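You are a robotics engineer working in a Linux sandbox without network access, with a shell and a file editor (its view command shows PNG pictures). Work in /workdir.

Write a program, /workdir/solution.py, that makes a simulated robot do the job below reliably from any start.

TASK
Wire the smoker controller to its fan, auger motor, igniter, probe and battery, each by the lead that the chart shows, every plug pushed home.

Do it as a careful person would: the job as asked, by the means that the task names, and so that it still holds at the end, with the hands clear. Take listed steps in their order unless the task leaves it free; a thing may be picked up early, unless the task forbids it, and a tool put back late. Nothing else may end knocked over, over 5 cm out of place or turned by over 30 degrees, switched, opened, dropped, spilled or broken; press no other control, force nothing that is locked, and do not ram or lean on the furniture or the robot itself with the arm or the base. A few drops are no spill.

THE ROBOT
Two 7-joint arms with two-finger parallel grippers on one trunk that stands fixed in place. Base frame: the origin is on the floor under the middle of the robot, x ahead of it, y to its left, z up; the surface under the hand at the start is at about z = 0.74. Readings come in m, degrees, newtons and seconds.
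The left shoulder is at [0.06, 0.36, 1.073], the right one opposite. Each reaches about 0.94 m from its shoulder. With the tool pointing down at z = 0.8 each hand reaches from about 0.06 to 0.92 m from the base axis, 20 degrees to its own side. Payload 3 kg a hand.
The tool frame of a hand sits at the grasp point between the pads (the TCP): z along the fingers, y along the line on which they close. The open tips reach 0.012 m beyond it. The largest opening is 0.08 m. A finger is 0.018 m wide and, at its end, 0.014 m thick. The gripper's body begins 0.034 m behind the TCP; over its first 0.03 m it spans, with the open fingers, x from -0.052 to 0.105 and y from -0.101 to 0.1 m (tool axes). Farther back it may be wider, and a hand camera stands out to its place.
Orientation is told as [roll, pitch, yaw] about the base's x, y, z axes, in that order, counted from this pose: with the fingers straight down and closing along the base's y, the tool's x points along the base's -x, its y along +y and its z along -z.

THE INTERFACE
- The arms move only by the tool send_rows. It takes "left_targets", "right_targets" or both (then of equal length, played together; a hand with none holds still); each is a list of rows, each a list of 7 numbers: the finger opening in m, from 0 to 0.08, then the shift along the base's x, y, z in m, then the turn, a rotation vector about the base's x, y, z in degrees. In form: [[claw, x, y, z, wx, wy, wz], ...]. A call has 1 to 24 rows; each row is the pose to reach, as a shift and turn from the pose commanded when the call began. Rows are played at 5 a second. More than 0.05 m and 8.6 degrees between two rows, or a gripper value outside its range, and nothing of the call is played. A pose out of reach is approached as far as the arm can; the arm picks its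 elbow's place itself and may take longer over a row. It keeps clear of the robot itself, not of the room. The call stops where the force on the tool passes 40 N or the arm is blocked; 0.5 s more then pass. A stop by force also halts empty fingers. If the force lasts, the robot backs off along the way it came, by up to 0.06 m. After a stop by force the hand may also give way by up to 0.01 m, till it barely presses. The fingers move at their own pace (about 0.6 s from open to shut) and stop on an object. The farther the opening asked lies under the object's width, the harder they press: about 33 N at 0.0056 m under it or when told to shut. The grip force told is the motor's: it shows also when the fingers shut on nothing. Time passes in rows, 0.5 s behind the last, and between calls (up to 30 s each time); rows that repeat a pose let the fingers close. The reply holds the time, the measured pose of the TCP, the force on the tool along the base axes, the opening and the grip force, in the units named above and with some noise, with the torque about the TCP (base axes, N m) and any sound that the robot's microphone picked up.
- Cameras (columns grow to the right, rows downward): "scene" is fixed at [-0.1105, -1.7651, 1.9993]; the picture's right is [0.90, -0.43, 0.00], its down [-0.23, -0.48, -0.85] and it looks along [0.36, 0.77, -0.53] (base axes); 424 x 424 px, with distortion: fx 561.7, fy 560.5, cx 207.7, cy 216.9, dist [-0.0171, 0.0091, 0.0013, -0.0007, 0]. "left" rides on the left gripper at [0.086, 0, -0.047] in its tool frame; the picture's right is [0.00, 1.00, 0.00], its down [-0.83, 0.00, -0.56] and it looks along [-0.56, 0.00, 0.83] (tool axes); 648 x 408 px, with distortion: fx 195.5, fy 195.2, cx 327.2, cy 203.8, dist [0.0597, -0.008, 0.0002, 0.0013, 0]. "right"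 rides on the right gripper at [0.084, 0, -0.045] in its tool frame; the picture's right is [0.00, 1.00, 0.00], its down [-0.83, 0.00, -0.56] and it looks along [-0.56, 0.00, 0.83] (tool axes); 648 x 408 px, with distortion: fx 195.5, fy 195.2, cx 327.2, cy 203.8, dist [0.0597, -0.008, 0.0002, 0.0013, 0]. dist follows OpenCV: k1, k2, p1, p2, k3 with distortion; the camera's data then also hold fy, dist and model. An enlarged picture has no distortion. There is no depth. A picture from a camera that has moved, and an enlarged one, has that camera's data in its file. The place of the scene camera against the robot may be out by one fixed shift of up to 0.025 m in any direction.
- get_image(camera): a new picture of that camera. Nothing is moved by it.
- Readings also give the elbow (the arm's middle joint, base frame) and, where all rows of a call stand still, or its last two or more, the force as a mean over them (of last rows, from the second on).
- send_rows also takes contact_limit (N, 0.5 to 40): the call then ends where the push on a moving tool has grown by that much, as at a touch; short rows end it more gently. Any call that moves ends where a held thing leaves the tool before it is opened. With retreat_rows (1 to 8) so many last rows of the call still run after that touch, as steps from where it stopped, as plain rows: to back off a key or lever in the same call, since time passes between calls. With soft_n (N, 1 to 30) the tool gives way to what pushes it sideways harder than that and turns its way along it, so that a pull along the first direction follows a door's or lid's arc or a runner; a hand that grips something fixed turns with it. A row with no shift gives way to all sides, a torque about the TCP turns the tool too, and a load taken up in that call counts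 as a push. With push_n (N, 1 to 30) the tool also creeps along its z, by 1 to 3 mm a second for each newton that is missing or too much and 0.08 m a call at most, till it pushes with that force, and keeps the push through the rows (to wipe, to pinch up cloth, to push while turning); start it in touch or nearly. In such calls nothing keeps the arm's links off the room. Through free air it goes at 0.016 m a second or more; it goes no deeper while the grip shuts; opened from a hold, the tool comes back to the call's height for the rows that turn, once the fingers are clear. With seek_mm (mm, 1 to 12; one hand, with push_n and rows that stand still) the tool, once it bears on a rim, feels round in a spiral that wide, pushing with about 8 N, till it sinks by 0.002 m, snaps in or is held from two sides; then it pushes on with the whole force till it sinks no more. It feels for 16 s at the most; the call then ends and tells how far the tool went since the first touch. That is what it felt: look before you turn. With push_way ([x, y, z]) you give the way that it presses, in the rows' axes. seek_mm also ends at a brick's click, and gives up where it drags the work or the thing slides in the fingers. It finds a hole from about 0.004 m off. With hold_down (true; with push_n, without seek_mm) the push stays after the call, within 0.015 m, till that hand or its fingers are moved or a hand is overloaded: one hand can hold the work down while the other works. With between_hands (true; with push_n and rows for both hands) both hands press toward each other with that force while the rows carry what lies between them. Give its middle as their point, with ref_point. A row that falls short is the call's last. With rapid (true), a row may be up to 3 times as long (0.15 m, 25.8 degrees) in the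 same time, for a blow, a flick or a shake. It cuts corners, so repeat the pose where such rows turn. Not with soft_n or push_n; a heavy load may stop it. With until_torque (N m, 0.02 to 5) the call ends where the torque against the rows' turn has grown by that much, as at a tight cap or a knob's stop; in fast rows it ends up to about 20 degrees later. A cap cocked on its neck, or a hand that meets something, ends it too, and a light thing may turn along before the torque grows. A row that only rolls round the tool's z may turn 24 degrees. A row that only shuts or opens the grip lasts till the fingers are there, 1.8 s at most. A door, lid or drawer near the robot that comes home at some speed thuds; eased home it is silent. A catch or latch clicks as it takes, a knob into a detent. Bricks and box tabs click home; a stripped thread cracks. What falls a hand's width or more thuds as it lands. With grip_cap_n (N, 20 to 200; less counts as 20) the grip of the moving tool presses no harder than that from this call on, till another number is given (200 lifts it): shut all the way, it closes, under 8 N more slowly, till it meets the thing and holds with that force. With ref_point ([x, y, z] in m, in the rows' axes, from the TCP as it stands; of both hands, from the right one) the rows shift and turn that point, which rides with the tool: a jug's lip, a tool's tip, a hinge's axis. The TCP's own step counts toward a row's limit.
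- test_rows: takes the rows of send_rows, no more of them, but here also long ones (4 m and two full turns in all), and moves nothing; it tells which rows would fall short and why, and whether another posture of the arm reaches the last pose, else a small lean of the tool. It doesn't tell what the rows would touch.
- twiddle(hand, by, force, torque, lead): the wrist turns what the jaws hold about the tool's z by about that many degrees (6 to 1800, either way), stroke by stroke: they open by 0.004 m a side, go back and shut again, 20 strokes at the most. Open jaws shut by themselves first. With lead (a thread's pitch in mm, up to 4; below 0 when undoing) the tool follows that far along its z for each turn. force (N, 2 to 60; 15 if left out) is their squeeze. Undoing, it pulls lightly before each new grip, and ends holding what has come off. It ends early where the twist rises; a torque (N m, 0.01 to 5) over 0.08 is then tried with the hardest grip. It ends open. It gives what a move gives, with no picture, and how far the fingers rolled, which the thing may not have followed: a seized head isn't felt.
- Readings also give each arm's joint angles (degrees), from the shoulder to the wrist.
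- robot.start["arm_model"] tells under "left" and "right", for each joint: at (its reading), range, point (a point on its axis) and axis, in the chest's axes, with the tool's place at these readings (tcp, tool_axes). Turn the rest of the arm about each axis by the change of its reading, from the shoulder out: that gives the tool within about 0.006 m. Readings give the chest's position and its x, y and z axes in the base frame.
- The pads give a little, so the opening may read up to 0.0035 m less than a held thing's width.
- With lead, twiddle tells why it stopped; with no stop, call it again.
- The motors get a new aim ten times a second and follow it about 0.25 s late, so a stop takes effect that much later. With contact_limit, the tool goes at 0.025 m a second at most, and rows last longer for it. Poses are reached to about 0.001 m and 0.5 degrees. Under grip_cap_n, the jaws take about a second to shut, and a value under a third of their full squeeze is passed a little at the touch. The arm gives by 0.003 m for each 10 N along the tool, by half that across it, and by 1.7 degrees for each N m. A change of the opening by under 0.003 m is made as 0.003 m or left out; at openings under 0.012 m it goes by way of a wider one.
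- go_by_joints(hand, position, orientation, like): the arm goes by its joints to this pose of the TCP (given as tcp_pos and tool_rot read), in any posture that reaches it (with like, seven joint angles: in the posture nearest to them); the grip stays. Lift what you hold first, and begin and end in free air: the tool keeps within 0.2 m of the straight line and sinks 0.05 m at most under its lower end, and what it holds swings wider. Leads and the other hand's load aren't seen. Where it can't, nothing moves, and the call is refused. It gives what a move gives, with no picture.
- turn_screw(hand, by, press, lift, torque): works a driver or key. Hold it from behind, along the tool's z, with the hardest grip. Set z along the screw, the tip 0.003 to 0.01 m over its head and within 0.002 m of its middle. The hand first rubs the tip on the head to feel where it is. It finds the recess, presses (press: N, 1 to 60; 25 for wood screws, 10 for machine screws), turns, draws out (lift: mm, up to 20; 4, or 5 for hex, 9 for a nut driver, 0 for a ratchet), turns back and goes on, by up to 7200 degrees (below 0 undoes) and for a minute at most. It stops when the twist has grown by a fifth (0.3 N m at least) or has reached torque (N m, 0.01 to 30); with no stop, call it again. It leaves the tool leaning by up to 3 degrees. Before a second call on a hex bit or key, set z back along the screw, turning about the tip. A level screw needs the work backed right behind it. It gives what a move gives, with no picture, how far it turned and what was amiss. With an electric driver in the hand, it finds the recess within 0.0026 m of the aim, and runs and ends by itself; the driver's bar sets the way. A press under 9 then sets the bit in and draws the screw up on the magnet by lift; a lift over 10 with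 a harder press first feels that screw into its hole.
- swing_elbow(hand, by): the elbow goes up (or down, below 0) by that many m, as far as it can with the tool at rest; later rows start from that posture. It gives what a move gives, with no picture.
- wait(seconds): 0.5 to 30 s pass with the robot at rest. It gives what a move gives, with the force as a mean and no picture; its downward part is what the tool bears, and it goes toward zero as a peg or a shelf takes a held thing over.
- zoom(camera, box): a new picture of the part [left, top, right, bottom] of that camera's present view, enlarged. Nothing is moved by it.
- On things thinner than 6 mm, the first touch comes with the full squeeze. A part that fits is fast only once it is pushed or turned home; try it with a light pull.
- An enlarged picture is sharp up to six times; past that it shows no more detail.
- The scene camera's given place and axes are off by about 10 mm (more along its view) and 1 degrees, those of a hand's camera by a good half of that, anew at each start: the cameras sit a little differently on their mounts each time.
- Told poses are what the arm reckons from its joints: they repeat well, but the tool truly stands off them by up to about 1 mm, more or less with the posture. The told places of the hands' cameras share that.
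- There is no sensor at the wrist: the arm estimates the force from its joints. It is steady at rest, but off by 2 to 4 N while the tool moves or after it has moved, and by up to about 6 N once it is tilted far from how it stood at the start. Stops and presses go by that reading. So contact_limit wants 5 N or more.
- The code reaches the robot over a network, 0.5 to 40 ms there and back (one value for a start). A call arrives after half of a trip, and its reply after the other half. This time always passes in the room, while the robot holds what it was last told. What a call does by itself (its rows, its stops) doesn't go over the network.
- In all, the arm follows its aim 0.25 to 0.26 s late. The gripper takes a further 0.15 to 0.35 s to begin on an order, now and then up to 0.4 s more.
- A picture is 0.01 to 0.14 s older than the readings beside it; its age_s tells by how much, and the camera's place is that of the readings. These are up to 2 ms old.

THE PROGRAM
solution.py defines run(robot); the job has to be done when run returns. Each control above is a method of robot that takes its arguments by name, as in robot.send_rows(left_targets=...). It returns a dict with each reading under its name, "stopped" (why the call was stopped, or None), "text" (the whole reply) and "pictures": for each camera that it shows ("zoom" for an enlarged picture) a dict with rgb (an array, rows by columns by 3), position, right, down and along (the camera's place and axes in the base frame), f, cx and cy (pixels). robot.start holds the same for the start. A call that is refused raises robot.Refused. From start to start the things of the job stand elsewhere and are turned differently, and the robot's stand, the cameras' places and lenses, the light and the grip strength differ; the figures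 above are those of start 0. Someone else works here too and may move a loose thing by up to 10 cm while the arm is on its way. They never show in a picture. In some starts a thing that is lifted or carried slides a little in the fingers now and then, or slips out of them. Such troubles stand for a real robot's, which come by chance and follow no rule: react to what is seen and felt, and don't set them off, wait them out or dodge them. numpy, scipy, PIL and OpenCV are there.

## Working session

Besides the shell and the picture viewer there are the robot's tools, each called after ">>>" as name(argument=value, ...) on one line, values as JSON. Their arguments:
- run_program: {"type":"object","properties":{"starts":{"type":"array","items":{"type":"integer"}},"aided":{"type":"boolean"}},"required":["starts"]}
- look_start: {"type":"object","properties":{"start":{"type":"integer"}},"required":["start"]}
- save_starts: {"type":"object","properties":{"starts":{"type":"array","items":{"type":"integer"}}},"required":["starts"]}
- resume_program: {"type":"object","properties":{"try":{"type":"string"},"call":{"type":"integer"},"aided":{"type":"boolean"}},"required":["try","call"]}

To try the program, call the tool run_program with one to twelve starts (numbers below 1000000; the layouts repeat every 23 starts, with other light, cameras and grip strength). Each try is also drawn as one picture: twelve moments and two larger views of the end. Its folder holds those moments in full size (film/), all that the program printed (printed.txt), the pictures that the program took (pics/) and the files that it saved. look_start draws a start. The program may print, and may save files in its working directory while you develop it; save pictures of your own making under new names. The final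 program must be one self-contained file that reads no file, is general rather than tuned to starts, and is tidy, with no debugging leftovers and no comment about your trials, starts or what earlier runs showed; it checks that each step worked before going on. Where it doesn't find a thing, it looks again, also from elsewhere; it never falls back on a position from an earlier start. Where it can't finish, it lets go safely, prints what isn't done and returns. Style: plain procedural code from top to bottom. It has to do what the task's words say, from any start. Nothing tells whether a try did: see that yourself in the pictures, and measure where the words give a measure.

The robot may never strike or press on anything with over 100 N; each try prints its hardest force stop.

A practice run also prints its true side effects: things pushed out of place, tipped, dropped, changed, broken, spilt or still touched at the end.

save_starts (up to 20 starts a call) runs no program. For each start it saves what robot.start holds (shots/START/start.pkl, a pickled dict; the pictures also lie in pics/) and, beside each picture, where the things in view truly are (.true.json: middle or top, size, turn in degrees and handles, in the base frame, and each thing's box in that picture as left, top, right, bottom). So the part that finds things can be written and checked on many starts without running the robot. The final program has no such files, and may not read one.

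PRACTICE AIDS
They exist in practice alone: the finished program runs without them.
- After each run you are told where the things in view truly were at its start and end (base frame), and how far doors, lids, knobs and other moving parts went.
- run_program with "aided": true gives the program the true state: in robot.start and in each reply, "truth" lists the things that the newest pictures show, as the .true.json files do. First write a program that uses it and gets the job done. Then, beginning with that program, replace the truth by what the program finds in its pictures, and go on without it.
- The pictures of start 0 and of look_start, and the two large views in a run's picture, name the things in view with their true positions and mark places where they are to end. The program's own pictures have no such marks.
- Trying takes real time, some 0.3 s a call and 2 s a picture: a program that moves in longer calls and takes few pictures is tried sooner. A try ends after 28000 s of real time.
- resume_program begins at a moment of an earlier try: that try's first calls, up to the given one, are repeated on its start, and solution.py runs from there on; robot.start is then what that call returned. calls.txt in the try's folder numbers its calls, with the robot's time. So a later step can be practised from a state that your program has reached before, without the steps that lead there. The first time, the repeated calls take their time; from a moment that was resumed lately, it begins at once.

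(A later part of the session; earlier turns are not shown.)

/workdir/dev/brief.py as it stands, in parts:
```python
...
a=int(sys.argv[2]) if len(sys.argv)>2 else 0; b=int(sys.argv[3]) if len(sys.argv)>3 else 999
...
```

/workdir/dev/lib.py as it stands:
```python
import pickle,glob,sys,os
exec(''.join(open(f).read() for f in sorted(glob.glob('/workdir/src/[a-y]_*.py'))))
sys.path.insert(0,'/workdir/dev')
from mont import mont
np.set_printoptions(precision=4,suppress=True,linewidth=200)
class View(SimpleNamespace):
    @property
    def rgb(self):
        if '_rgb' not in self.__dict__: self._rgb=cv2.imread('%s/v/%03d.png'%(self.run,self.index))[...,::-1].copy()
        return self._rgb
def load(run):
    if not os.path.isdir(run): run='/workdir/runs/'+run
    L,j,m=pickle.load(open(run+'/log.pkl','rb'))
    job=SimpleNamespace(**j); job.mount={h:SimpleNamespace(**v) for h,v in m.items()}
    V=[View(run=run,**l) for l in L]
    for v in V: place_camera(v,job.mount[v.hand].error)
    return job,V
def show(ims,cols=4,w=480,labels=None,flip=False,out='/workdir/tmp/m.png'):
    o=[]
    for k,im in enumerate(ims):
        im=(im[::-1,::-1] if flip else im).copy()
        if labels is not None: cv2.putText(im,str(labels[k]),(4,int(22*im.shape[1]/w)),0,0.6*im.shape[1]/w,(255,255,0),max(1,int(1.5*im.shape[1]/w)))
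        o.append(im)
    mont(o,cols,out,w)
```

>>> run_program(starts=[116,117,118,119,120,121,122,123,124,126,127,132])

```text
start 116: the program ran to its end; ended at 590 s after 352 calls; force stops 0; side effects: none; picture: runs/020_start116/film.png
truly, at the start (base frame, m): orange lead middle [0.552, -0.032, 0.742]; orange plug middle [0.571, -0.15, 0.746], turned -166.0 degrees; orange plug middle [0.613, -0.135, 0.746], turned -167.0 degrees; red lead middle [0.618, 0.187, 0.742]; red plug middle [0.588, 0.303, 0.746], turned 173.0 degrees; red plug middle [0.632, 0.306, 0.746], turned 25.0 degrees; purple lead middle [0.708, -0.198, 0.742]; purple plug middle [0.653, -0.305, 0.746], turned 60.0 degrees; purple plug middle [0.695, -0.317, 0.746], turned 156.0 degrees; green lead middle [0.691, 0.342, 0.742]; green plug middle [0.661, 0.457, 0.746], turned 57.0 degrees; green plug middle [0.704, 0.46, 0.746], turned 24.0 degrees; white lead middle [0.692, -0.002, 0.742]; white plug middle [0.667, 0.115, 0.746], turned 54.0 degrees; white plug middle [0.711, 0.117, 0.746], turned 30.0 degrees
truly, at the end (base frame, m): orange lead middle [0.682, 0.315, 0.764]; orange plug middle [0.777, 0.184, 0.786], turned -89.0 degrees; orange plug middle [0.777, 0.445, 0.786], turned -112.0 degrees; red lead middle [0.668, 0.227, 0.764]; red plug middle [0.777, 0.315, 0.786], turned -95.0 degrees; red plug middle [0.777, 0.142, 0.786], turned -82.0 degrees; purple lead middle [0.666, -0.017, 0.762]; purple plug middle [0.777, -0.09, 0.786], turned 110.0 degrees; purple plug middle [0.777, 0.058, 0.786], turned 94.0 degrees; green lead middle [0.686, -0.036, 0.769]; green plug middle [0.776, 0.1, 0.785], turned -69.0 degrees; green plug middle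 [0.777, -0.175, 0.786], turned 88.0 degrees; white lead middle [0.689, -0.128, 0.77]; white plug middle [0.777, 0.016, 0.786], turned -93.0 degrees; white plug middle [0.777, -0.272, 0.786], turned 83.0 degrees; wiring chart middle [1.096, -0.002, 0.873], turned -93.0 degrees
All five leads are plugged in at both ends.

start 117: the program ran to its end; ended at 597 s after 372 calls; force stops 0; side effects: rig red lead a on the floor; rig red lead b on the floor; picture: runs/020_start117/film.png
truly, at the start (base frame, m): orange lead middle [0.697, -0.02, 0.744]; orange plug middle [0.615, -0.11, 0.746], turned 151.0 degrees; orange plug middle [0.655, -0.129, 0.747], turned 148.0 degrees; red lead middle [0.65, 0.189, 0.742]; red plug middle [0.591, 0.291, 0.746], turned -164.0 degrees; red plug middle [0.631, 0.309, 0.746], turned 45.0 degrees; purple lead middle [0.642, -0.114, 0.746]; purple plug middle [0.662, -0.229, 0.746], turned -162.0 degrees; purple plug middle [0.704, -0.214, 0.746], turned -165.0 degrees; green lead middle [0.658, 0.366, 0.742]; green plug middle [0.634, 0.485, 0.746], turned 15.0 degrees; green plug middle [0.678, 0.483, 0.746], turned 17.0 degrees; white lead middle [0.724, -0.003, 0.743]; white plug middle [0.697, 0.105, 0.747], turned -23.0 degrees; white plug middle [0.769, 0.12, 0.746], turned 119.0 degrees
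truly, at the end (base frame, m): orange lead middle [0.683, 0.314, 0.764]; orange plug middle [0.777, 0.184, 0.786], turned 82.0 degrees; orange plug middle [0.776, 0.445, 0.785], turned 109.0 degrees; red lead middle [0.533, 0.215, 0.005]; red plug middle [0.433, 0.137, 0.008], turned 28.0 degrees; red plug middle [0.506, 0.126, 0.007], turned -177.0 degrees; purple lead middle [0.622, -0.255, 0.744]; purple plug middle [0.637, -0.379, 0.747], turned -168.0 degrees; purple plug middle [0.676, -0.353, 0.746], turned 19.0 degrees; green lead middle [0.618, 0.573, 0.743]; green plug middle [0.645, 0.69, 0.747], turned 146.0 degrees; green plug middle [0.678, 0.675, 0.747], turned -20.0 degrees; white lead middle [0.698, -0.264, 0.743]; white plug middle [0.676, -0.146, 0.747], turned 176.0 degrees; white plug middle [0.706, -0.147, 0.747], turned 179.0 degrees; wiring chart middle [1.064, 0.0, 0.873], turned -95.0 degrees
Not done: AUGER, IGNITER, PROBE, POWER (the AUGER lead could not be plugged in).

start 118: the program ran to its end; ended at 798 s after 452 calls; force stops 0; side effects: none; picture: runs/020_start118/film.png
truly, at the start (base frame, m): orange lead middle [0.673, -0.029, 0.743]; orange plug middle [0.627, -0.141, 0.746], turned 170.0 degrees; orange plug middle [0.666, -0.146, 0.746], turned 164.0 degrees; red lead middle [0.596, 0.18, 0.742]; red plug middle [0.584, 0.299, 0.746], turned 148.0 degrees; red plug middle [0.628, 0.296, 0.746], turned 63.0 degrees; purple lead middle [0.734, -0.156, 0.743]; purple plug middle [0.709, -0.235, 0.746], turned 114.0 degrees; purple plug middle [0.745, -0.26, 0.746], turned 138.0 degrees; green lead middle [0.727, 0.254, 0.742]; green plug middle [0.691, 0.368, 0.746], turned 61.0 degrees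; green plug middle [0.735, 0.373, 0.746], turned 27.0 degrees; white lead middle [0.707, -0.015, 0.745]; white plug middle [0.622, 0.066, 0.747], turned -130.0 degrees; white plug middle [0.675, 0.107, 0.747], turned -138.0 degrees
truly, at the end (base frame, m): orange lead middle [0.683, 0.314, 0.769]; orange plug middle [0.777, 0.445, 0.786], turned 129.0 degrees; orange plug middle [0.776, 0.184, 0.787], turned 112.0 degrees; red lead middle [0.67, 0.229, 0.767]; red plug middle [0.777, 0.315, 0.786], turned 89.0 degrees; red plug middle [0.777, 0.142, 0.786], turned 90.0 degrees; purple lead middle [0.694, 0.018, 0.763]; purple plug middle [0.776, 0.058, 0.785], turned -78.0 degrees; purple plug middle [0.777, -0.09, 0.786], turned -92.0 degrees; green lead middle [0.687, -0.037, 0.765]; green plug middle [0.777, 0.1, 0.786], turned -90.0 degrees; green plug middle [0.777, -0.175, 0.786], turned -71.0 degrees; white lead middle [0.69, -0.125, 0.768]; white plug middle [0.777, 0.016, 0.786], turned 95.0 degrees; white plug middle [0.777, -0.272, 0.786], turned 90.0 degrees; wiring chart middle [1.065, 0.173, 0.873], turned -87.0 degrees
All five leads are plugged in at both ends.

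start 119: the program ran to its end; ended at 188 s after 138 calls; force stops 0; side effects: rig orange lead a on the floor; rig orange lead b on the floor; picture: runs/020_start119/film.png
truly, at the start (base frame, m): orange lead middle [0.618, -0.073, 0.742]; orange plug middle [0.592, -0.19, 0.746], turned 53.0 degrees; orange plug middle [0.636, -0.191, 0.746], turned 173.0 degrees; red lead middle [0.67, 0.194, 0.742]; red plug middle [0.609, 0.298, 0.746], turned 177.0 degrees; red plug middle [0.651, 0.313, 0.746], turned 79.0 degrees; purple lead middle [0.653, -0.234, 0.742]; purple plug middle [0.621, -0.353, 0.746], turned 34.0 degrees; purple plug middle [0.664, -0.345, 0.746], turned -175.0 degrees; green lead middle [0.72, 0.309, 0.742]; green plug middle [0.652, 0.408, 0.746], turned 76.0 degrees; green plug middle [0.693, 0.425, 0.746], turned 44.0 degrees; white lead middle [0.754, -0.018, 0.742]; white plug middle [0.709, 0.085, 0.746], turned 107.0 degrees; white plug middle [0.749, 0.105, 0.746], turned 91.0 degrees
truly, at the end (base frame, m): orange lead middle [0.386, 0.22, 0.003]; orange plug middle [0.525, 0.159, 0.007], turned 83.0 degrees; orange plug middle [0.43, 0.367, 0.007], turned 164.0 degrees; red lead middle [0.698, -0.41, 0.743]; red plug middle [0.689, -0.295, 0.747], turned 168.0 degrees; red plug middle [0.723, -0.291, 0.747], turned 23.0 degrees; purple lead middle [0.653, -0.234, 0.742]; purple plug middle [0.621, -0.353, 0.746], turned 29.0 degrees; purple plug middle [0.664, -0.345, 0.747], turned -176.0 degrees; green lead middle [0.646, 0.513, 0.743]; green plug middle [0.56, 0.598, 0.747], turned -143.0 degrees; green plug middle [0.587, 0.614, 0.747], turned 41.0 degrees; white lead middle [0.754, -0.018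, 0.742]; white plug middle [0.709, 0.085, 0.746], turned 106.0 degrees; white plug middle [0.749, 0.105, 0.746], turned 91.0 degrees; wiring chart middle [1.075, 0.117, 0.873], turned -84.0 degrees
Not done: FAN, AUGER, IGNITER, PROBE, POWER (the FAN lead could not be plugged in).

start 120: the program ran to its end; ended at 840 s after 516 calls; force stops 2, the hardest at 57 N; side effects: rig purple lead a on the floor; rig purple lead b on the floor; picture: runs/020_start120/film.png
truly, at the start (base frame, m): orange lead middle [0.534, -0.095, 0.741]; orange plug middle [0.582, -0.205, 0.746], turned -146.0 degrees; orange plug middle [0.618, -0.18, 0.746], turned -146.0 degrees; red lead middle [0.645, 0.271, 0.742]; red plug middle [0.62, 0.388, 0.746], turned 169.0 degrees; red plug middle [0.664, 0.389, 0.746], turned 29.0 degrees; purple lead middle [0.727, -0.231, 0.742]; purple plug middle [0.672, -0.337, 0.746], turned 59.0 degrees; purple plug middle [0.714, -0.35, 0.746], turned 156.0 degrees; green lead middle [0.735, 0.245, 0.742]; green plug middle [0.7, 0.359, 0.746], turned 67.0 degrees; green plug middle [0.744, 0.364, 0.746], turned 64.0 degrees; white lead middle [0.717, 0.026, 0.742]; white plug middle [0.708, 0.145, 0.746], turned 55.0 degrees; white plug middle [0.751, 0.14, 0.747], turned 52.0 degrees
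truly, at the end (base frame, m): orange lead middle [0.683, 0.267, 0.764]; orange plug middle [0.777, 0.134, 0.786], turned 95.0 degrees; orange plug middle [0.777, 0.395, 0.786], turned 87.0 degrees; red lead middle [0.668, 0.179, 0.765]; red plug middle [0.776, 0.264, 0.787], turned -95.0 degrees; red plug middle [0.777, 0.092, 0.786], turned -92.0 degrees; purple lead middle [0.637, -0.101, 0.005]; purple plug middle [0.553, -0.218, 0.007], turned 126.0 degrees; purple plug middle [0.508, -0.025, 0.007], turned 110.0 degrees; green lead middle [0.622, 0.528, 0.743]; green plug middle [0.65, 0.646, 0.747], turned 149.0 degrees; green plug middle [0.671, 0.631, 0.747], turned -3.0 degrees; white lead middle [0.592, -0.43, 0.744]; white plug middle [0.58, -0.309, 0.748], turned -129.0 degrees; white plug middle [0.562, -0.324, 0.747], turned 27.0 degrees; wiring chart middle [1.082, -0.041, 0.873], turned -84.0 degrees
Not done: IGNITER, PROBE, POWER (the IGNITER lead could not be plugged in).

start 121: the program ran to its end; ended at 626 s after 357 calls; force stops 1, the hardest at 44 N; side effects: none; picture: runs/020_start121/film.png
truly, at the start (base frame, m): orange lead middle [0.579, -0.037, 0.742]; orange plug middle [0.578, -0.157, 0.746], turned 87.0 degrees; orange plug middle [0.621, -0.149, 0.746], turned -177.0 degrees; red lead middle [0.555, 0.254, 0.742]; red plug middle [0.578, 0.372, 0.746], turned -9.0 degrees; red plug middle [0.619, 0.356, 0.746], turned -5.0 degrees; purple lead middle [0.699, -0.179, 0.742]; purple plug middle [0.695, -0.299, 0.746], turned 85.0 degrees; purple plug middle [0.738, -0.292, 0.746], turned -179.0 degrees; green lead middle [0.679, 0.403, 0.742]; green plug middle [0.622, 0.509, 0.746], turned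 71.0 degrees; green plug middle [0.664, 0.522, 0.746], turned 38.0 degrees; white lead middle [0.676, 0.111, 0.742]; white plug middle [0.652, 0.228, 0.746], turned 54.0 degrees; white plug middle [0.696, 0.229, 0.746], turned 21.0 degrees
truly, at the end (base frame, m): orange lead middle [0.682, 0.365, 0.763]; orange plug middle [0.776, 0.234, 0.785], turned 163.0 degrees; orange plug middle [0.777, 0.495, 0.786], turned 90.0 degrees; red lead middle [0.673, 0.296, 0.764]; red plug middle [0.777, 0.365, 0.786], turned -89.0 degrees; red plug middle [0.777, 0.192, 0.786], turned -90.0 degrees; purple lead middle [0.666, 0.034, 0.762]; purple plug middle [0.777, -0.04, 0.786], turned -90.0 degrees; purple plug middle [0.776, 0.108, 0.786], turned 74.0 degrees; green lead middle [0.686, 0.011, 0.77]; green plug middle [0.777, 0.15, 0.786], turned -89.0 degrees; green plug middle [0.777, -0.125, 0.786], turned -95.0 degrees; white lead middle [0.689, -0.078, 0.772]; white plug middle [0.777, 0.066, 0.786], turned -90.0 degrees; white plug middle [0.777, -0.222, 0.786], turned -88.0 degrees; wiring chart middle [1.07, 0.063, 0.873], turned -96.0 degrees
All five leads are plugged in at both ends.

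start 122: the program ran to its end; ended at 259 s after 172 calls; force stops 0; side effects: rig orange lead a on the floor; rig orange lead b on the floor; picture: runs/020_start122/film.png
truly, at the start (base frame, m): orange lead middle [0.713, -0.146, 0.743]; orange plug middle [0.632, -0.235, 0.746], turned -3.0 degrees; orange plug middle [0.67, -0.257, 0.747], turned -100.0 degrees; red lead middle [0.607, 0.181, 0.742]; red plug middle [0.561, 0.291, 0.746], turned -180.0 degrees; red plug middle [0.582, 0.295, 0.746], turned 76.0 degrees; purple lead middle [0.724, -0.265, 0.744]; purple plug middle [0.701, -0.382, 0.746], turned 180.0 degrees; purple plug middle [0.744, -0.384, 0.746], turned 179.0 degrees; green lead middle [0.645, 0.29, 0.742]; green plug middle [0.639, 0.409, 0.746], turned 142.0 degrees; green plug middle [0.683, 0.403, 0.746], turned 108.0 degrees; white lead middle [0.651, -0.072, 0.742]; white plug middle [0.666, 0.047, 0.746], turned 37.0 degrees; white plug middle [0.708, 0.033, 0.746], turned 3.0 degrees
truly, at the end (base frame, m): orange lead middle [0.613, 0.395, 0.005]; orange plug middle [0.628, 0.234, 0.007], turned -179.0 degrees; orange plug middle [0.46, 0.427, 0.007], turned 98.0 degrees; red lead middle [0.641, 0.515, 0.743]; red plug middle [0.552, 0.598, 0.747], turned -149.0 degrees; red plug middle [0.577, 0.61, 0.747], turned 56.0 degrees; purple lead middle [0.668, -0.371, 0.743]; purple plug middle [0.659, -0.492, 0.747], turned 23.0 degrees; purple plug middle [0.741, -0.474, 0.747], turned 17.0 degrees; green lead middle [0.59, -0.429, 0.743]; green plug middle [0.557, -0.313, 0.747], turned 171.0 degrees; green plug middle [0.607, -0.31, 0.746], turned 7.0 degrees; white lead middle [0.651, -0.072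, 0.742]; white plug middle [0.666, 0.047, 0.746], turned 33.0 degrees; white plug middle [0.708, 0.033, 0.746], turned 64.0 degrees; wiring chart middle [1.088, 0.167, 0.873], turned -94.0 degrees
Not done: FAN, AUGER, IGNITER, PROBE, POWER (the FAN lead could not be plugged in).

start 123: the program ran to its end; ended at 515 s after 330 calls; force stops 0; side effects: rig white lead a on the floor; rig white lead b on the floor; picture: runs/020_start123/film.png
truly, at the start (base frame, m): orange lead middle [0.643, -0.114, 0.742]; orange plug middle [0.577, -0.214, 0.746], turned 45.0 degrees; orange plug middle [0.618, -0.231, 0.746], turned 149.0 degrees; red lead middle [0.66, 0.111, 0.742]; red plug middle [0.632, 0.224, 0.746], turned -179.0 degrees; red plug middle [0.675, 0.231, 0.746], turned 25.0 degrees; purple lead middle [0.657, -0.259, 0.742]; purple plug middle [0.625, -0.374, 0.746], turned 62.0 degrees; purple plug middle [0.669, -0.378, 0.746], turned 166.0 degrees; green lead middle [0.729, 0.285, 0.742]; green plug middle [0.677, 0.393, 0.746], turned 68.0 degrees; green plug middle [0.719, 0.404, 0.746], turned 35.0 degrees; white lead middle [0.737, -0.086, 0.742]; white plug middle [0.692, 0.025, 0.746], turned 78.0 degrees; white plug middle [0.736, 0.033, 0.746], turned 76.0 degrees
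truly, at the end (base frame, m): orange lead middle [0.683, 0.214, 0.765]; orange plug middle [0.777, 0.084, 0.786], turned -71.0 degrees; orange plug middle [0.777, 0.345, 0.786], turned 97.0 degrees; red lead middle [0.668, 0.132, 0.764]; red plug middle [0.777, 0.215, 0.786], turned -96.0 degrees; red plug middle [0.777, 0.042, 0.786], turned 89.0 degrees; purple lead middle [0.666, -0.116, 0.763]; purple plug middle [0.777, -0.19, 0.786], turned -92.0 degrees; purple plug middle [0.777, -0.042, 0.786], turned 93.0 degrees; green lead middle [0.685, -0.136, 0.769]; green plug middle [0.776, 0.0, 0.785], turned 74.0 degrees; green plug middle [0.777, -0.275, 0.786], turned 72.0 degrees; white lead middle [0.339, -0.379, 0.003]; white plug middle [0.451, -0.293, 0.007], turned 105.0 degrees; white plug middle [0.45, -0.465, 0.007], turned -92.0 degrees; wiring chart middle [1.082, 0.049, 0.873], turned -90.0 degrees
Not done: POWER (the POWER lead could not be plugged in).

start 124: the program ran to its end; ended at 633 s after 387 calls; force stops 1, the hardest at 40 N; side effects: none; picture: runs/020_start124/film.png
truly, at the start (base frame, m): orange lead middle [0.714, -0.053, 0.743]; orange plug middle [0.626, -0.133, 0.747], turned -100.0 degrees; orange plug middle [0.66, -0.16, 0.746], turned 133.0 degrees; red lead middle [0.657, 0.225, 0.743]; red plug middle [0.6, 0.328, 0.747], turned -13.0 degrees; red plug middle [0.642, 0.342, 0.746], turned 39.0 degrees; purple lead middle [0.62, -0.141, 0.742]; purple plug middle [0.586, -0.256, 0.746], turned 56.0 degrees; purple plug middle [0.63, -0.261, 0.746], turned 161.0 degrees; green lead middle [0.6, 0.362, 0.742]; green plug middle [0.608, 0.482, 0.746], turned 38.0 degrees; green plug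 middle [0.65, 0.471, 0.746], turned 51.0 degrees; white lead middle [0.753, 0.034, 0.747]; white plug middle [0.697, 0.133, 0.747], turned 123.0 degrees; white plug middle [0.735, 0.155, 0.746], turned 30.0 degrees
truly, at the end (base frame, m): orange lead middle [0.683, 0.313, 0.765]; orange plug middle [0.776, 0.184, 0.787], turned -72.0 degrees; orange plug middle [0.777, 0.445, 0.786], turned -78.0 degrees; red lead middle [0.668, 0.23, 0.763]; red plug middle [0.777, 0.315, 0.786], turned -80.0 degrees; red plug middle [0.777, 0.142, 0.786], turned -12.0 degrees; purple lead middle [0.666, -0.016, 0.762]; purple plug middle [0.777, -0.09, 0.786], turned -91.0 degrees; purple plug middle [0.777, 0.058, 0.786], turned -100.0 degrees; green lead middle [0.685, -0.037, 0.77]; green plug middle [0.777, 0.1, 0.786], turned -92.0 degrees; green plug middle [0.777, -0.175, 0.786], turned 83.0 degrees; white lead middle [0.698, -0.128, 0.771]; white plug middle [0.777, 0.016, 0.786], turned 91.0 degrees; white plug middle [0.777, -0.272, 0.786], turned -90.0 degrees; wiring chart middle [1.082, 0.167, 0.873], turned -93.0 degrees
All five leads are plugged in at both ends.

start 126: the program ran to its end; ended at 155 s after 121 calls; force stops 0; side effects: rig orange lead a on the floor; rig orange lead b on the floor; picture: runs/020_start126/film.png
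truly, at the start (base frame, m): orange lead middle [0.622, -0.075, 0.742]; orange plug middle [0.586, -0.189, 0.746], turned 69.0 degrees; orange plug middle [0.63, -0.194, 0.746], turned 166.0 degrees; red lead middle [0.691, 0.173, 0.742]; red plug middle [0.63, 0.276, 0.746], turned -169.0 degrees; red plug middle [0.673, 0.292, 0.746], turned 34.0 degrees; purple lead middle [0.709, -0.297, 0.742]; purple plug middle [0.71, -0.416, 0.746], turned 87.0 degrees; purple plug middle [0.753, -0.408, 0.746], turned -176.0 degrees; green lead middle [0.624, 0.252, 0.744]; green plug middle [0.607, 0.379, 0.746], turned 3.0 degrees; green plug middle [0.657, 0.357, 0.746], turned 2.0 degrees; white lead middle [0.749, -0.1, 0.742]; white plug middle [0.703, 0.006, 0.746], turned 40.0 degrees; white plug middle [0.744, 0.022, 0.746], turned 34.0 degrees
truly, at the end (base frame, m): orange lead middle [0.355, 0.264, 0.003]; orange plug middle [0.462, 0.173, 0.007], turned -82.0 degrees; orange plug middle [0.467, 0.363, 0.007], turned 123.0 degrees; red lead middle [0.65, 0.529, 0.743]; red plug middle [0.734, 0.443, 0.747], turned -136.0 degrees; red plug middle [0.7, 0.424, 0.747], turned -141.0 degrees; purple lead middle [0.709, -0.297, 0.742]; purple plug middle [0.71, -0.416, 0.746], turned 87.0 degrees; purple plug middle [0.753, -0.408, 0.746], turned -176.0 degrees; green lead middle [0.594, -0.38, 0.743]; green plug middle [0.54, -0.263, 0.747], turned 147.0 degrees; green plug middle [0.611, -0.266, 0.747], turned 174.0 degrees; white lead middle [0.749, -0.1, 0.742]; white plug middle [0.703, 0.006, 0.746], turned 40.0 degrees; white plug middle [0.744, 0.022, 0.746], turned 34.0 degrees; wiring chart middle [1.064, 0.136, 0.873], turned -82.0 degrees
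Not done: FAN, AUGER, IGNITER, PROBE, POWER (the FAN lead could not be plugged in).

start 127: the program ran to its end; ended at 504 s after 325 calls; force stops 1, the hardest at 40 N; side effects: none; picture: runs/020_start127/film.png
truly, at the start (base frame, m): orange lead middle [0.613, -0.026, 0.742]; orange plug middle [0.6, -0.145, 0.746], turned 90.0 degrees; orange plug middle [0.644, -0.142, 0.746], turned 178.0 degrees; red lead middle [0.603, 0.144, 0.742]; red plug middle [0.628, 0.261, 0.746], turned 145.0 degrees; red plug middle [0.669, 0.244, 0.746], turned 4.0 degrees; purple lead middle [0.739, -0.209, 0.742]; purple plug middle [0.672, -0.303, 0.746], turned 3.0 degrees; purple plug middle [0.709, -0.328, 0.746], turned 141.0 degrees; green lead middle [0.681, 0.322, 0.742]; green plug middle [0.605, 0.414, 0.746], turned 79.0 degrees; green plug middle [0.643, 0.436, 0.746], turned 63.0 degrees; white lead middle [0.754, -0.051, 0.743]; white plug middle [0.706, 0.046, 0.746], turned -151.0 degrees; white plug middle [0.743, 0.071, 0.746], turned -150.0 degrees
truly, at the end (base frame, m): orange lead middle [0.682, 0.263, 0.766]; orange plug middle [0.776, 0.134, 0.786], turned 79.0 degrees; orange plug middle [0.777, 0.395, 0.786], turned 84.0 degrees; red lead middle [0.668, 0.178, 0.764]; red plug middle [0.777, 0.265, 0.786], turned -94.0 degrees; red plug middle [0.777, 0.092, 0.786], turned -65.0 degrees; purple lead middle [0.666, -0.072, 0.762]; purple plug middle [0.777, -0.14, 0.786], turned -85.0 degrees; purple plug middle [0.777, 0.008, 0.786], turned 97.0 degrees; green lead middle [0.686, -0.087, 0.77]; green plug middle [0.777, 0.05, 0.786], turned 93.0 degrees; green plug middle [0.777, -0.225, 0.786], turned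 -85.0 degrees; white lead middle [0.754, -0.051, 0.742]; white plug middle [0.706, 0.046, 0.746], turned -148.0 degrees; white plug middle [0.743, 0.071, 0.746], turned -149.0 degrees; wiring chart middle [1.053, 0.102, 0.873], turned -84.0 degrees
Not done: POWER (the POWER lead could not be plugged in).

start 132: the program ran to its end; ended at 450 s after 283 calls; force stops 0; side effects: none; picture: runs/020_start132/film.png
truly, at the start (base frame, m): orange lead middle [0.637, -0.005, 0.743]; orange plug middle [0.585, -0.118, 0.746], turned 160.0 degrees; orange plug middle [0.688, -0.126, 0.747], turned -75.0 degrees; red lead middle [0.623, 0.371, 0.742]; red plug middle [0.612, 0.49, 0.746], turned 162.0 degrees; red plug middle [0.656, 0.486, 0.746], turned 22.0 degrees; purple lead middle [0.703, -0.092, 0.744]; purple plug middle [0.7, -0.215, 0.746], turned 47.0 degrees; purple plug middle [0.734, -0.189, 0.746], turned -147.0 degrees; green lead middle [0.751, 0.423, 0.742]; green plug middle [0.706, 0.528, 0.746], turned 47.0 degrees; green plug middle [0.747, 0.545, 0.746], turned 36.0 degrees; white lead middle [0.673, 0.005, 0.743]; white plug middle [0.649, 0.118, 0.747], turned -135.0 degrees; white plug middle [0.696, 0.126, 0.746], turned 7.0 degrees
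truly, at the end (base frame, m): orange lead middle [0.682, 0.365, 0.765]; orange plug middle [0.777, 0.234, 0.786], turned -86.0 degrees; orange plug middle [0.776, 0.495, 0.786], turned 57.0 degrees; red lead middle [0.669, 0.28, 0.762]; red plug middle [0.777, 0.365, 0.786], turned -97.0 degrees; red plug middle [0.777, 0.192, 0.786], turned 123.0 degrees; purple lead middle [0.672, 0.056, 0.766]; purple plug middle [0.777, -0.04, 0.786], turned -75.0 degrees; purple plug middle [0.776, 0.108, 0.787], turned -72.0 degrees; green lead middle [0.751, 0.423, 0.742]; green plug middle [0.706, 0.528, 0.746], turned 47.0 degrees; green plug middle [0.747, 0.545, 0.746], turned 36.0 degrees; white lead middle [0.647, -0.268, 0.743]; white plug middle [0.628, -0.178, 0.747], turned 168.0 degrees; white plug middle [0.637, -0.132, 0.747], turned 13.0 degrees; wiring chart middle [1.065, 0.199, 0.873], turned -84.0 degrees
Not done: PROBE, POWER (the PROBE lead could not be plugged in).
```

```bash
cd /workdir; for s in 117 119 120 122 123 126; do echo "=== $s"; python3 dev/brief.py 020_start$s | grep -v ": dinf$" | cut -c1-230; done
```

```text
=== 117

0 #41 o: | make p R s=0.23 c0.27
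1 #58 o: | make g L s=0.23 c0.73
2 #75 o: | make r R s=0.20 c1.56
3 #92 o: | make o L s=0.22 c0.76
4 #109 o: dinf | adva o L s=0.22 c0.39
5 #126 o: d0.00 | wire o L body c0.00 ->0 v61 s(2.2 1.3 -1.7) SNAP
6 #143 o: d0.07 | wire o L body c0.07 ->5 v67 s(0.4 1.6 -2.8) SNAP
7 #160 r: | make w R s=0.23 c0.60
8 #177 r: dinf | adva r R s=0.23 c0.53
9 #194 r: dinf | adva r L s=0.22 c0.49
10 #211 r: dinf | adva r L s=0.19 c0.40
11 #228 r: d3.01 | adva r L s=0.21 c0.56
12 #245 r: d1.77 | wire r L body c1.77 -> None
13 #254 r: d2.26 | wire r L body c2.26 -> None
14 #263 r: d2.92 | wire r L body c2.92 -> None
15 #272 r: d3.54 | adva r L s=0.22 c0.66
16 #289 r: dinf | adva r R s=0.22 c0.95
17 #306 r: d2.39 | wire r L body c2.39 ->1 v130 s(1.4 1.2 -1.4) SNAP
19 #328 r: dinf UNPLUG 1 #328 w=0.0118 z=40.9 !!#333 ['heard: pop'] !!#337 ['heard: thud, thud, thud'] CHECK [0, 5] t582
25 #372 r: dinf Not done: AUGER, IGNITER, PROBE, POWER (the AUGER lead could not be pl
=== 119

0 #41 o: | make r R s=0.23 c0.93
1 #58 o: | make g L s=0.22 c2.28 w=0.0018 z=0.4
2 #75 o: | make g L s=0.23 c1.56
3 #92 o: d10.22 | adva o L s=0.22 c0.64 !!#103 ['heard: thud, thud'] SHAKE l #104 v50
4 #111 o: dinf Ur
9 #138 o: dinf Not done: FAN, AUGER, IGNITER, PROBE, POWER (the FAN lead could not be
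=== 120

0 #41 o: | make w R s=0.23 c0.21
1 #58 o: | make r L s=0.23 c0.25
2 #75 o: | make g L s=0.23 c1.28 Ur
3 #94 o: | make w R s=0.23 c0.33
4 #111 o: d12.27 | adva o R s=0.17 c2.25
5 #128 o: | make r R s=0.23 c0.37
6 #145 o: dinf | adva o R s=0.22 c0.45
7 #162 o: d2.74 | adva o L s=0.20 c0.44
8 #179 o: d3.88 | adva o L s=0.22 c0.50
9 #196 o: d0.00 | wire o L body c0.00 ->0 v85 s(3.6 -0.2 -1.1) SNAP
10 #213 o: d0.13 | wire o L body c0.13 ->5 v91 s(3.8 -0.2 -1.0) 10s SNAP
11 #230 r: dinf | adva r R s=0.23 c0.29
12 #247 r: dinf | adva r R s=0.22 c0.43
13 #264 r: d0.62 | wire r R body c0.62 -> None
14 #273 r: d1.23 | wire r R body c1.23 -> None
15 #282 r: d1.86 | wire r R body c1.86 -> None
16 #291 r: d2.39 | adva r L s=0.20 c0.38
17 #308 r: dinf | adva r R s=0.23 c0.54
18 #325 r: dinf | adva r R s=0.22 c0.72
19 #342 r: d1.37 | wire r R body c1.37 !!#346 57N w=0.0010 z=7.6 -> None
20 #353 r: d2.95 | wire r L body c2.95 !!#357 45N w=0.0010 z=13.6 -> None
21 #364 r: d2.56 | wire r R body c2.56 w=0.0000 z=10.0 -> None
22 #375 r: d3.24 | wire r L body c3.24 w=0.0172 z=1.0 -> None
23 #386 r: d1.45 | wire r L body c1.45 -> None
24 #395 r: d2.06 | wire r L body c2.06 -> None
25 #404 r: d2.66 | wire r L body c2.66 -> None
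26 #413 r: d3.24 | wire r L body c3.24 -> None
27 #422 r: d3.85 | adva r R s=0.23 c0.70
28 #439 r: d3.67 | wire r L body c3.67 ->1 v188 s(4.2 -0.3 -0.6) SNAP
29 #456 r: d0.00 | wire r L body c0.00 ->6 v194 s(3.4 -1.4 -0.3) 12s SNAP
30 #473 p: dinf | adva p R s=0.22 c0.54 !!#484 ['heard: thud, thud'] SHAKE r #485 v201
36 #516 p: dinf Not done: IGNITER, PROBE, POWER (the IGNITER lead could not be plugged
=== 122

0 #43 o: | make g R s=0.23 c0.58
1 #60 o: | make p R s=0.22 c0.85
2 #77 o: | make r L s=0.23 c0.84
3 #94 o: | make p R s=0.19 c1.47
4 #111 o: | make p R s=0.23 c0.46 w=0.0027 z=2.4
5 #128 o: dinf | adva o L s=0.21 c1.19 !!#139 ['heard: thud, thud'] SHAKE l #140 v62
11 #172 o: dinf Not done: FAN, AUGER, IGNITER, PROBE, POWER (the FAN lead could not be
=== 123

0 #43 o: | make r R s=0.23 c0.86
1 #60 o: | make g L s=0.22 c1.43
2 #77 o: d11.85 | adva o L s=0.23 c0.73
3 #94 o: d0.00 | wire o L body c0.00 ->5 v49 s(4.4 -1.0 -0.3) SNAP
4 #111 o: d0.00 | wire o L body c0.00 ->0 v55 s(2.0 -0.9 0.4) SNAP
5 #128 r: | make w R s=0.23 c0.80 !!#139 ['heard: thud, thud'] SHAKE r #140 v62
6 #147 r: dinf | adva r R s=0.23 c0.47
7 #164 r: d0.35 | wire r R body c0.35 ->1 v73 s(-1.6 0.5 1.7) SNAP
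8 #181 r: d0.59 | wire r L body c0.59 ->6 v79 s(0.7 -0.9 0.2) SNAP
9 #198 p: d4.49 | adva p R s=0.23 c0.39
10 #215 p: d0.10 | wire p L body c0.10 ->3 v91 s(2.0 -1.0 0.4) SNAP
11 #232 p: d0.39 | wire p R body c0.39 ->7 v97 s(1.6 0.6 1.1) SNAP
12 #249 g: dinf | adva g L s=0.22 c2.16
13 #268 g: d1.22 | wire g R body c1.22 ->2 v109 s(0.8 1.0 1.6) 10s r(3.3 1.0 -2.4) SNAP move failed rise {'right': array([ 7., -1., 1., -0., 0., 0.])}
14 #286 g: d0.00 | wire g R body c0.00 ->8 v115 s(3.0 0.3 0.8) 9s SNAP
15 #303 w: dinf Ul
20 #330 w: dinf Not done: POWER (the POWER lead could not be plugged in).
=== 126

0 #43 o: | make g R s=0.23 c0.48
1 #60 o: | make r L s=0.23 c0.91
2 #77 o: d8.06 | adva o L s=0.23 c0.45 w=0.0020 z=-0.4 !!#88 ['heard: thud, thud'] SHAKE l #89 v44
8 #121 o: dinf Not done: FAN, AUGER, IGNITER, PROBE, POWER (the FAN lead could not be
```

```bash
cd /workdir; python3 dev/seq.py 020_start120 0 19 2.4 0.66 -0.64; sed -n '/#92 /,/#111/p' runs/020_start119/trace.txt | cut -c1-200;  sed -n 99,104p runs/020_start119/calls.txt
```

```text
37 surveys
SURVEY #92 v44 t129 lead orange home [] o(0.197 -0.241 h-93) o(0.153 -0.242 h-94) r(0.066 -0.342 h88) r(0.100 -0.346 h80) p(0.167 -0.405 h-81) p(0.124 -0.397 h-81) g(0.233 +0.553 h128) g(0.206 +0.569 
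   direct 10.22
 take advance orange left cable s=0.22 o=0.020 (0.168 -0.036 h12) cost 0.64 #92 v48
   place (0.196 +0.456 h-90) hand 13
   shut w=0.0024 z=0.7 F [-0.8  2.7  7.6] open 0.020 q [44, 45, -14, 110, -36, 10, 77]
   !! #103 t160  ['heard: thud, thud']
   SHAKE l #104 v50
SURVEY #111 v50 t170 lead orange home [] r(0.066 -0.342 h88) r(0.100 -0.346 h80) p(0.167 -0.404 h-81) p(0.124 -0.397 h-81) g(0.206 +0.569 h129) g(0.233 +0.553 h128) w(0.041 +0.057 h115) w(0.081 +0.037
99 151.5 s send_rows
100 155.1 s send_rows
101 156.6 s send_rows
102 158.1 s send_rows
103 160.1 s send_rows
104 160.1 s zoom
```

View /workdir/tmp/m.png

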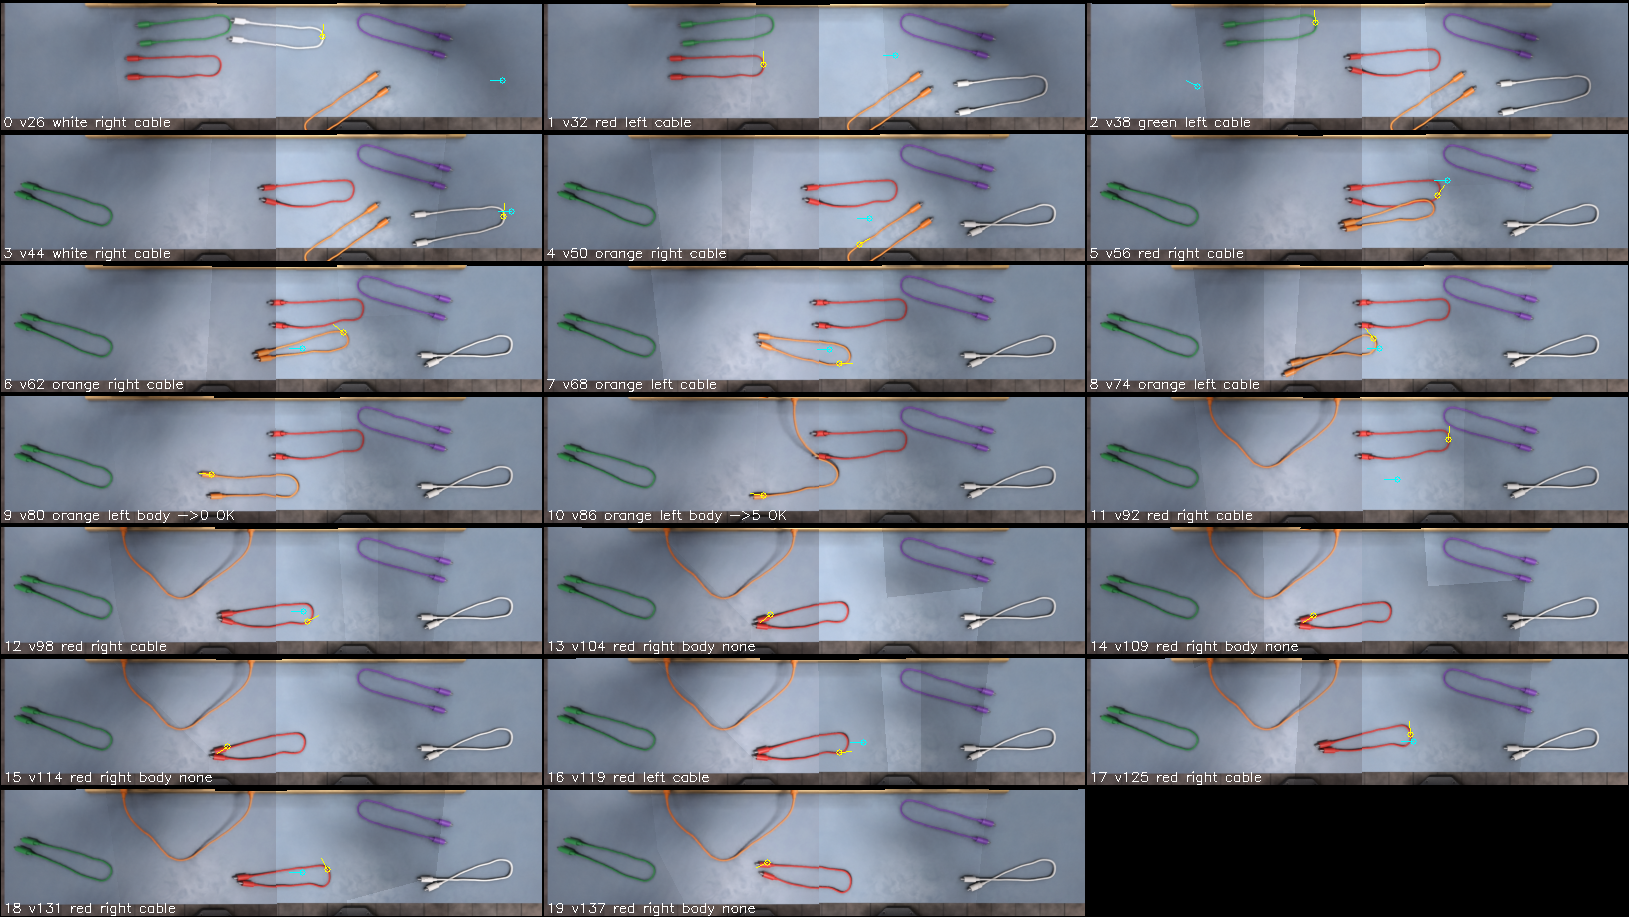

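```bash
cd /workdir; for s in 127 132 116 118 121 124; do echo "=== $s"; python3 dev/brief.py 020_start$s | cut -c1-130 | tr '\n' ';' | sed 's/wire //g; s/ body//g; s/ c[0-9.]*//g'; echo; done; python3 dev/seq.py 020_start127 17 17 1 0.4 -0.5; cp tmp/m.png tmp/a.png; python3 dev/seq.py 020_start132 14 14 1 0.6 -0.3; python3 -c "
import cv2,numpy as np
cv2.imwrite('tmp/m.png',np.vstack([cv2.imread('tmp/a.png')[:,:890],cv2.imread('tmp/m.png')[:,:890]]))"
```

```text
=== 127
;0 #41 o: | make g L s=0.23 !!#45 40N w=0.0048 z=-0.5;1 #58 o: | make r R s=0.23 w=0.0019 z=-0.3;2 #75 o: d8.05 | adva o L s=0.22;3 #94 o: d0.14 | o L ->0 v49 s(3.3 0.1 0.0) SNAP;4 #111 o: d0.11 | o L ->5 v55 s(2.9 0.1 -0.7) SNAP;5 #128 r: d6.60 | adva r R s=0.23 w=0.0019 z=-0.3;6 #145 r: d0.10 | r R ->1 v67 s(2.3 -0.3 1.8) SNAP;7 #162 r: d0.07 | r L ->6 v73 s(3.3 0.1 -0.7) SNAP;8 #179 p: dinf | adva p R s=0.05 w=0.0016 z=-0.2;9 #197 p: dinf | adva p R s=0.20;10 #214 p: d0.33 | p L ->3 v91 s(3.3 0.4 -0.7) SNAP;11 #231 p: d0.18 | p R ->7 v97 s(1.1 0.1 1.2) SNAP;12 #248 g: dinf | adva g L s=0.23;13 #266 g: d0.23 | g L ->2 v109 s(3.3 0.4 -0.4) SNAP;14 #283 g: d0.60 | g R ->8 v115 s(-3.2 -0.4 1.7) SNAP;15 #300 w: dinf;16 #305 w: dinf;17 #310 w: dinf;18 #315 w: dinf;19 #320 w: dinf;20 #325 w: dinf Not done: POWER (the POWER leadould not be plugged in).;
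=== 132
;0 #41 o: | make p R s=0.22;1 #58 o: | make r R s=0.22 w=0.0020 z=-0.4;2 #75 o: | make o L s=0.22 w=0.0000 z=2.5 -> None;3 #86 o: | make w R s=0.17 w=0.0016 z=-0.1;4 #103 o: d10.60 | adva o L s=0.23 w=0.0020 z=-0.3;5 #120 o: d0.00 | o L ->5 v60 s(4.0 -0.4 -0.7) SNAP;6 #137 o: d0.00 | o L ->0 v66 s(2.4 -0.5 -0.9) SNAP;7 #154 r: dinf | adva r R s=0.23;8 #171 r: d0.83 | r L ->1 v78 s(3.7 -0.6 -0.4) SNAP;9 #188 r: d0.39 | r L ->6 v84 s(1.2 -0.3 -0.8) SNAP;10 #205 p: d9.32 | adva p R s=0.23;11 #222 p: d0.32 | p L ->3 v96 s(0.1 0.1 -2.0) 18s r(0.4 0.3 -3.9) r(3.7 -0.1 1.5) SNAP move failed rise {'left': ;12 #241 p: d0.01 | p L ->7 v102 s(3.4 -0.6 -1.1) SNAP;13 #258 g: dinf;14 #263 g: dinf;15 #268 g: dinf;16 #273 g: dinf;17 #278 g: dinf;18 #283 g: dinf Not done: PROBE, POWER (the PROBE leadould not be plugged in).;
=== 116
;0 #41 o: | make r R s=0.23;1 #58 o: | make g L s=0.22;2 #75 o: d11.08 | adva o L s=0.23 w=0.0020 z=0.0;3 #92 o: d2.07 | adva o L s=0.23 w=0.0020 z=0.1;4 #109 o: d0.00 | o L ->5 v55 s(3.8 -0.4 -2.3) SNAP;5 #126 o: d0.00 | o L ->0 v61 s(1.8 -0.3 -1.7) SNAP;6 #143 r: dinf | adva r R s=0.22;7 #160 r: d0.24 | r L ->1 v73 s(0.0 -0.6 -2.0) SNAP;8 #177 r: d0.29 | r L ->6 v79 s(0.4 -0.3 -1.3) SNAP;9 #194 p: | make w R s=0.22;10 #211 p: dinf | adva p R s=0.23 w=0.0019 z=0.3;11 #228 p: d0.10 | p L ->3 v97 s(1.8 -0.3 -2.0) SNAP;12 #245 p: d0.10 | p L ->7 v103 s(1.7 -0.6 -1.8) SNAP;13 #262 g: dinf | adva g L s=0.23 Ul;14 #283 g: d1.45 | g L ->2 v115 s(-3.6 0.2 0.0) 12s r(-1.0 0.4 -5.2) SNAP move failed rise {'left': array([ 7., 0.;15 #301 g: d1.16 | g R ->8 v121 s(4.1 -0.1 -2.8) SNAP;16 #318 w: d0.10 | w R ->9 v127 s(2.9 -0.1 1.5) SNAP;17 #335 w: d0.06 | w R ->4 v133 s(3.4 -0.2 1.3) SNAP CHECK [0, 1, 2, 3, 4, 5, 6, 7, 8, 9] t590 All five leads are ;
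=== 118
;0 #41 o: | make g R s=0.23;1 #58 o: | make r R s=0.23;2 #75 o: | make w L s=0.21 w=0.0032 z=0.6;3 #92 o: d13.91 | adva o L s=0.22;4 #109 o: | make w L s=0.21 w=0.0032 z=0.6;5 #127 o: d0.00 | o L ->5 v61 s(4.3 -0.6 -0.4) SNAP;6 #144 o: d0.00 | o L ->0 v67 s(0.4 -0.5 0.3) 7s SNAP;7 #161 r: dinf | adva r R s=0.22;8 #178 r: | make p L s=0.15 Ul;9 #197 r: d0.00 | r L ->1 v85 s(3.6 -0.9 -1.2) SNAP;10 #214 r: d0.31 | r L ->6 v91 s(1.3 -1.0 -1.1) SNAP;11 #231 p: | make w R s=0.23;12 #248 p: d9.95 | adva p L s=0.23;13 #265 p: d3.83 | adva p L s=0.23;14 #282 p: dinf | adva p L s=0.20;15 #299 p: d0.54 | p R w=0.0115 z=4.0 ->3 v121 s(6.0 1.3 3.5) SNAP;16 #316 p: d0.10 | p L ->7 v127 s(2.7 -0.9 -0.5) SNAP;17 #333 g: d1.70 | adva g R s=0.22;18 #350 g: d1.73 | adva g R s=0.23;19 #367 g: d0.19 | g R ->8 v145 s(2.4 1.0 1.5) SNAP;20 #384 g: d0.00 | g R ->2 v151 s(2.5 1.5 1.5) SNAP;21 #401 w: d7.60 | adva w R s=0.23;22 #418 w: d0.23 | w L ->4 v163 s(3.8 -1.0 -0.9) SNAP;23 #435 w: d0.55 | w R ->9 v169 s(2.7 1.0 1.4) SNAP CHECK [0, 1, 2, 3, 4, 5, 6, 7, 8, 9] t797 All five leads are p;
=== 121
;0 #41 o: | make w R s=0.23;1 #58 o: | make r L s=0.22;2 #75 o: | make g L s=0.23;3 #92 o: d10.39 | adva o L s=0.23;4 #111 o: d0.00 | o L ->0 v55 s(-1.3 -1.6 -0.8) 11s r(0.6 -1.3 -4.6) !!#123 44N r(2.7 -0.9 -0.4) s(0.3 -0.2 -0.1) ;5 #134 o: d0.00 | o L ->5 v61 s(3.0 -0.1 -0.5) SNAP;6 #151 r: dinf | adva r L s=0.22;7 #168 r: d0.07 | r L ->1 v73 s(3.0 -0.3 0.2) SNAP;8 #185 r: d0.00 | r L ->6 v79 s(3.0 -0.3 -0.5) SNAP;9 #202 p: dinf | adva p R s=0.23;10 #219 p: d0.00 | p L ->3 v91 s(0.6 -1.0 -1.3) 13s r(1.6 -1.0 -3.9) r(3.9 -0.7 2.2) SNAP move failed rise {'left';11 #238 p: d0.00 | p L ->7 v97 s(2.5 -0.2 -0.1) SNAP;12 #255 g: dinf | adva g L s=0.23;13 #272 g: d1.27 | g R ->8 v109 s(-1.5 0.9 -2.1)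 SNAP;14 #289 g: d0.90 | g L ->2 v115 s(0.5 -0.7 -0.3) SNAP;15 #306 w: d1.77 | adva w R s=0.22;16 #323 w: d0.07 | w R ->9 v127 s(3.4 0.3 1.2) SNAP;17 #340 w: d0.18 | w R ->4 v133 s(3.2 0.7 1.0) SNAP CHECK [0, 1, 2, 3, 4, 5, 6, 7, 8, 9] t625 All five leads are p;
=== 124
;0 #41 o: | make g R s=0.23;1 #58 o: | make r R s=0.22;2 #75 o: d16.30 | adva o L s=0.20;3 #92 o: d0.10 | o L ->5 v49 s(4.3 1.7 -0.3) SNAP;4 #109 o: d0.00 | o L ->0 v55 s(5.8 2.0 -1.0) SNAP;5 #126 r: dinf | adva r R s=0.23;6 #143 r: d0.46 | r L w=0.0118 z=1.9 ->1 v67 !!#153 40N s(5.3 1.9 -1.3) r(7.5 1.7 -2.4) SNAP move failed rise {'le;7 #161 r: d0.30 | r L ->6 v73 s(1.3 1.7 -1.7) SNAP;8 #178 p: | make w L s=0.23;9 #195 p: d4.40 | adva p R s=0.23;10 #212 p: d0.10 | p L ->3 v91 s(5.6 2.1 -1.5) SNAP;11 #229 p: d0.10 | p L ->7 v97 s(2.5 1.8 -2.1) SNAP;12 #246 g: dinf | adva g R s=0.23;13 #263 g: d2.03 | adva g R s=0.23 Ur;14 #282 g: d0.11 | g R ->8 v115 s(1.0 -1.6 0.8) SNAP;15 #299 g: d0.00 | g R ->2 v121 s(3.6 -1.2 1.0) SNAP;16 #316 w: dinf | adva w L s=0.22 -> None;17 #325 w: dinf | adva w L s=0.20 -> None;18 #334 w: dinf | adva w L s=0.20 w=0.0024 z=1.8 Ul;19 #353 w: d2.09 | w L w=0.0118 z=-1.6 ->4 v143 s(7.7 2.3 -1.6) SNAP;20 #370 w: d0.27 | w R ->9 v149 s(2.3 -2.0 0.3) SNAP CHECK [0, 1, 2, 3, 4, 5, 6, 7, 8, 9] t633 All five leads are ;
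21 surveys
19 surveys
```

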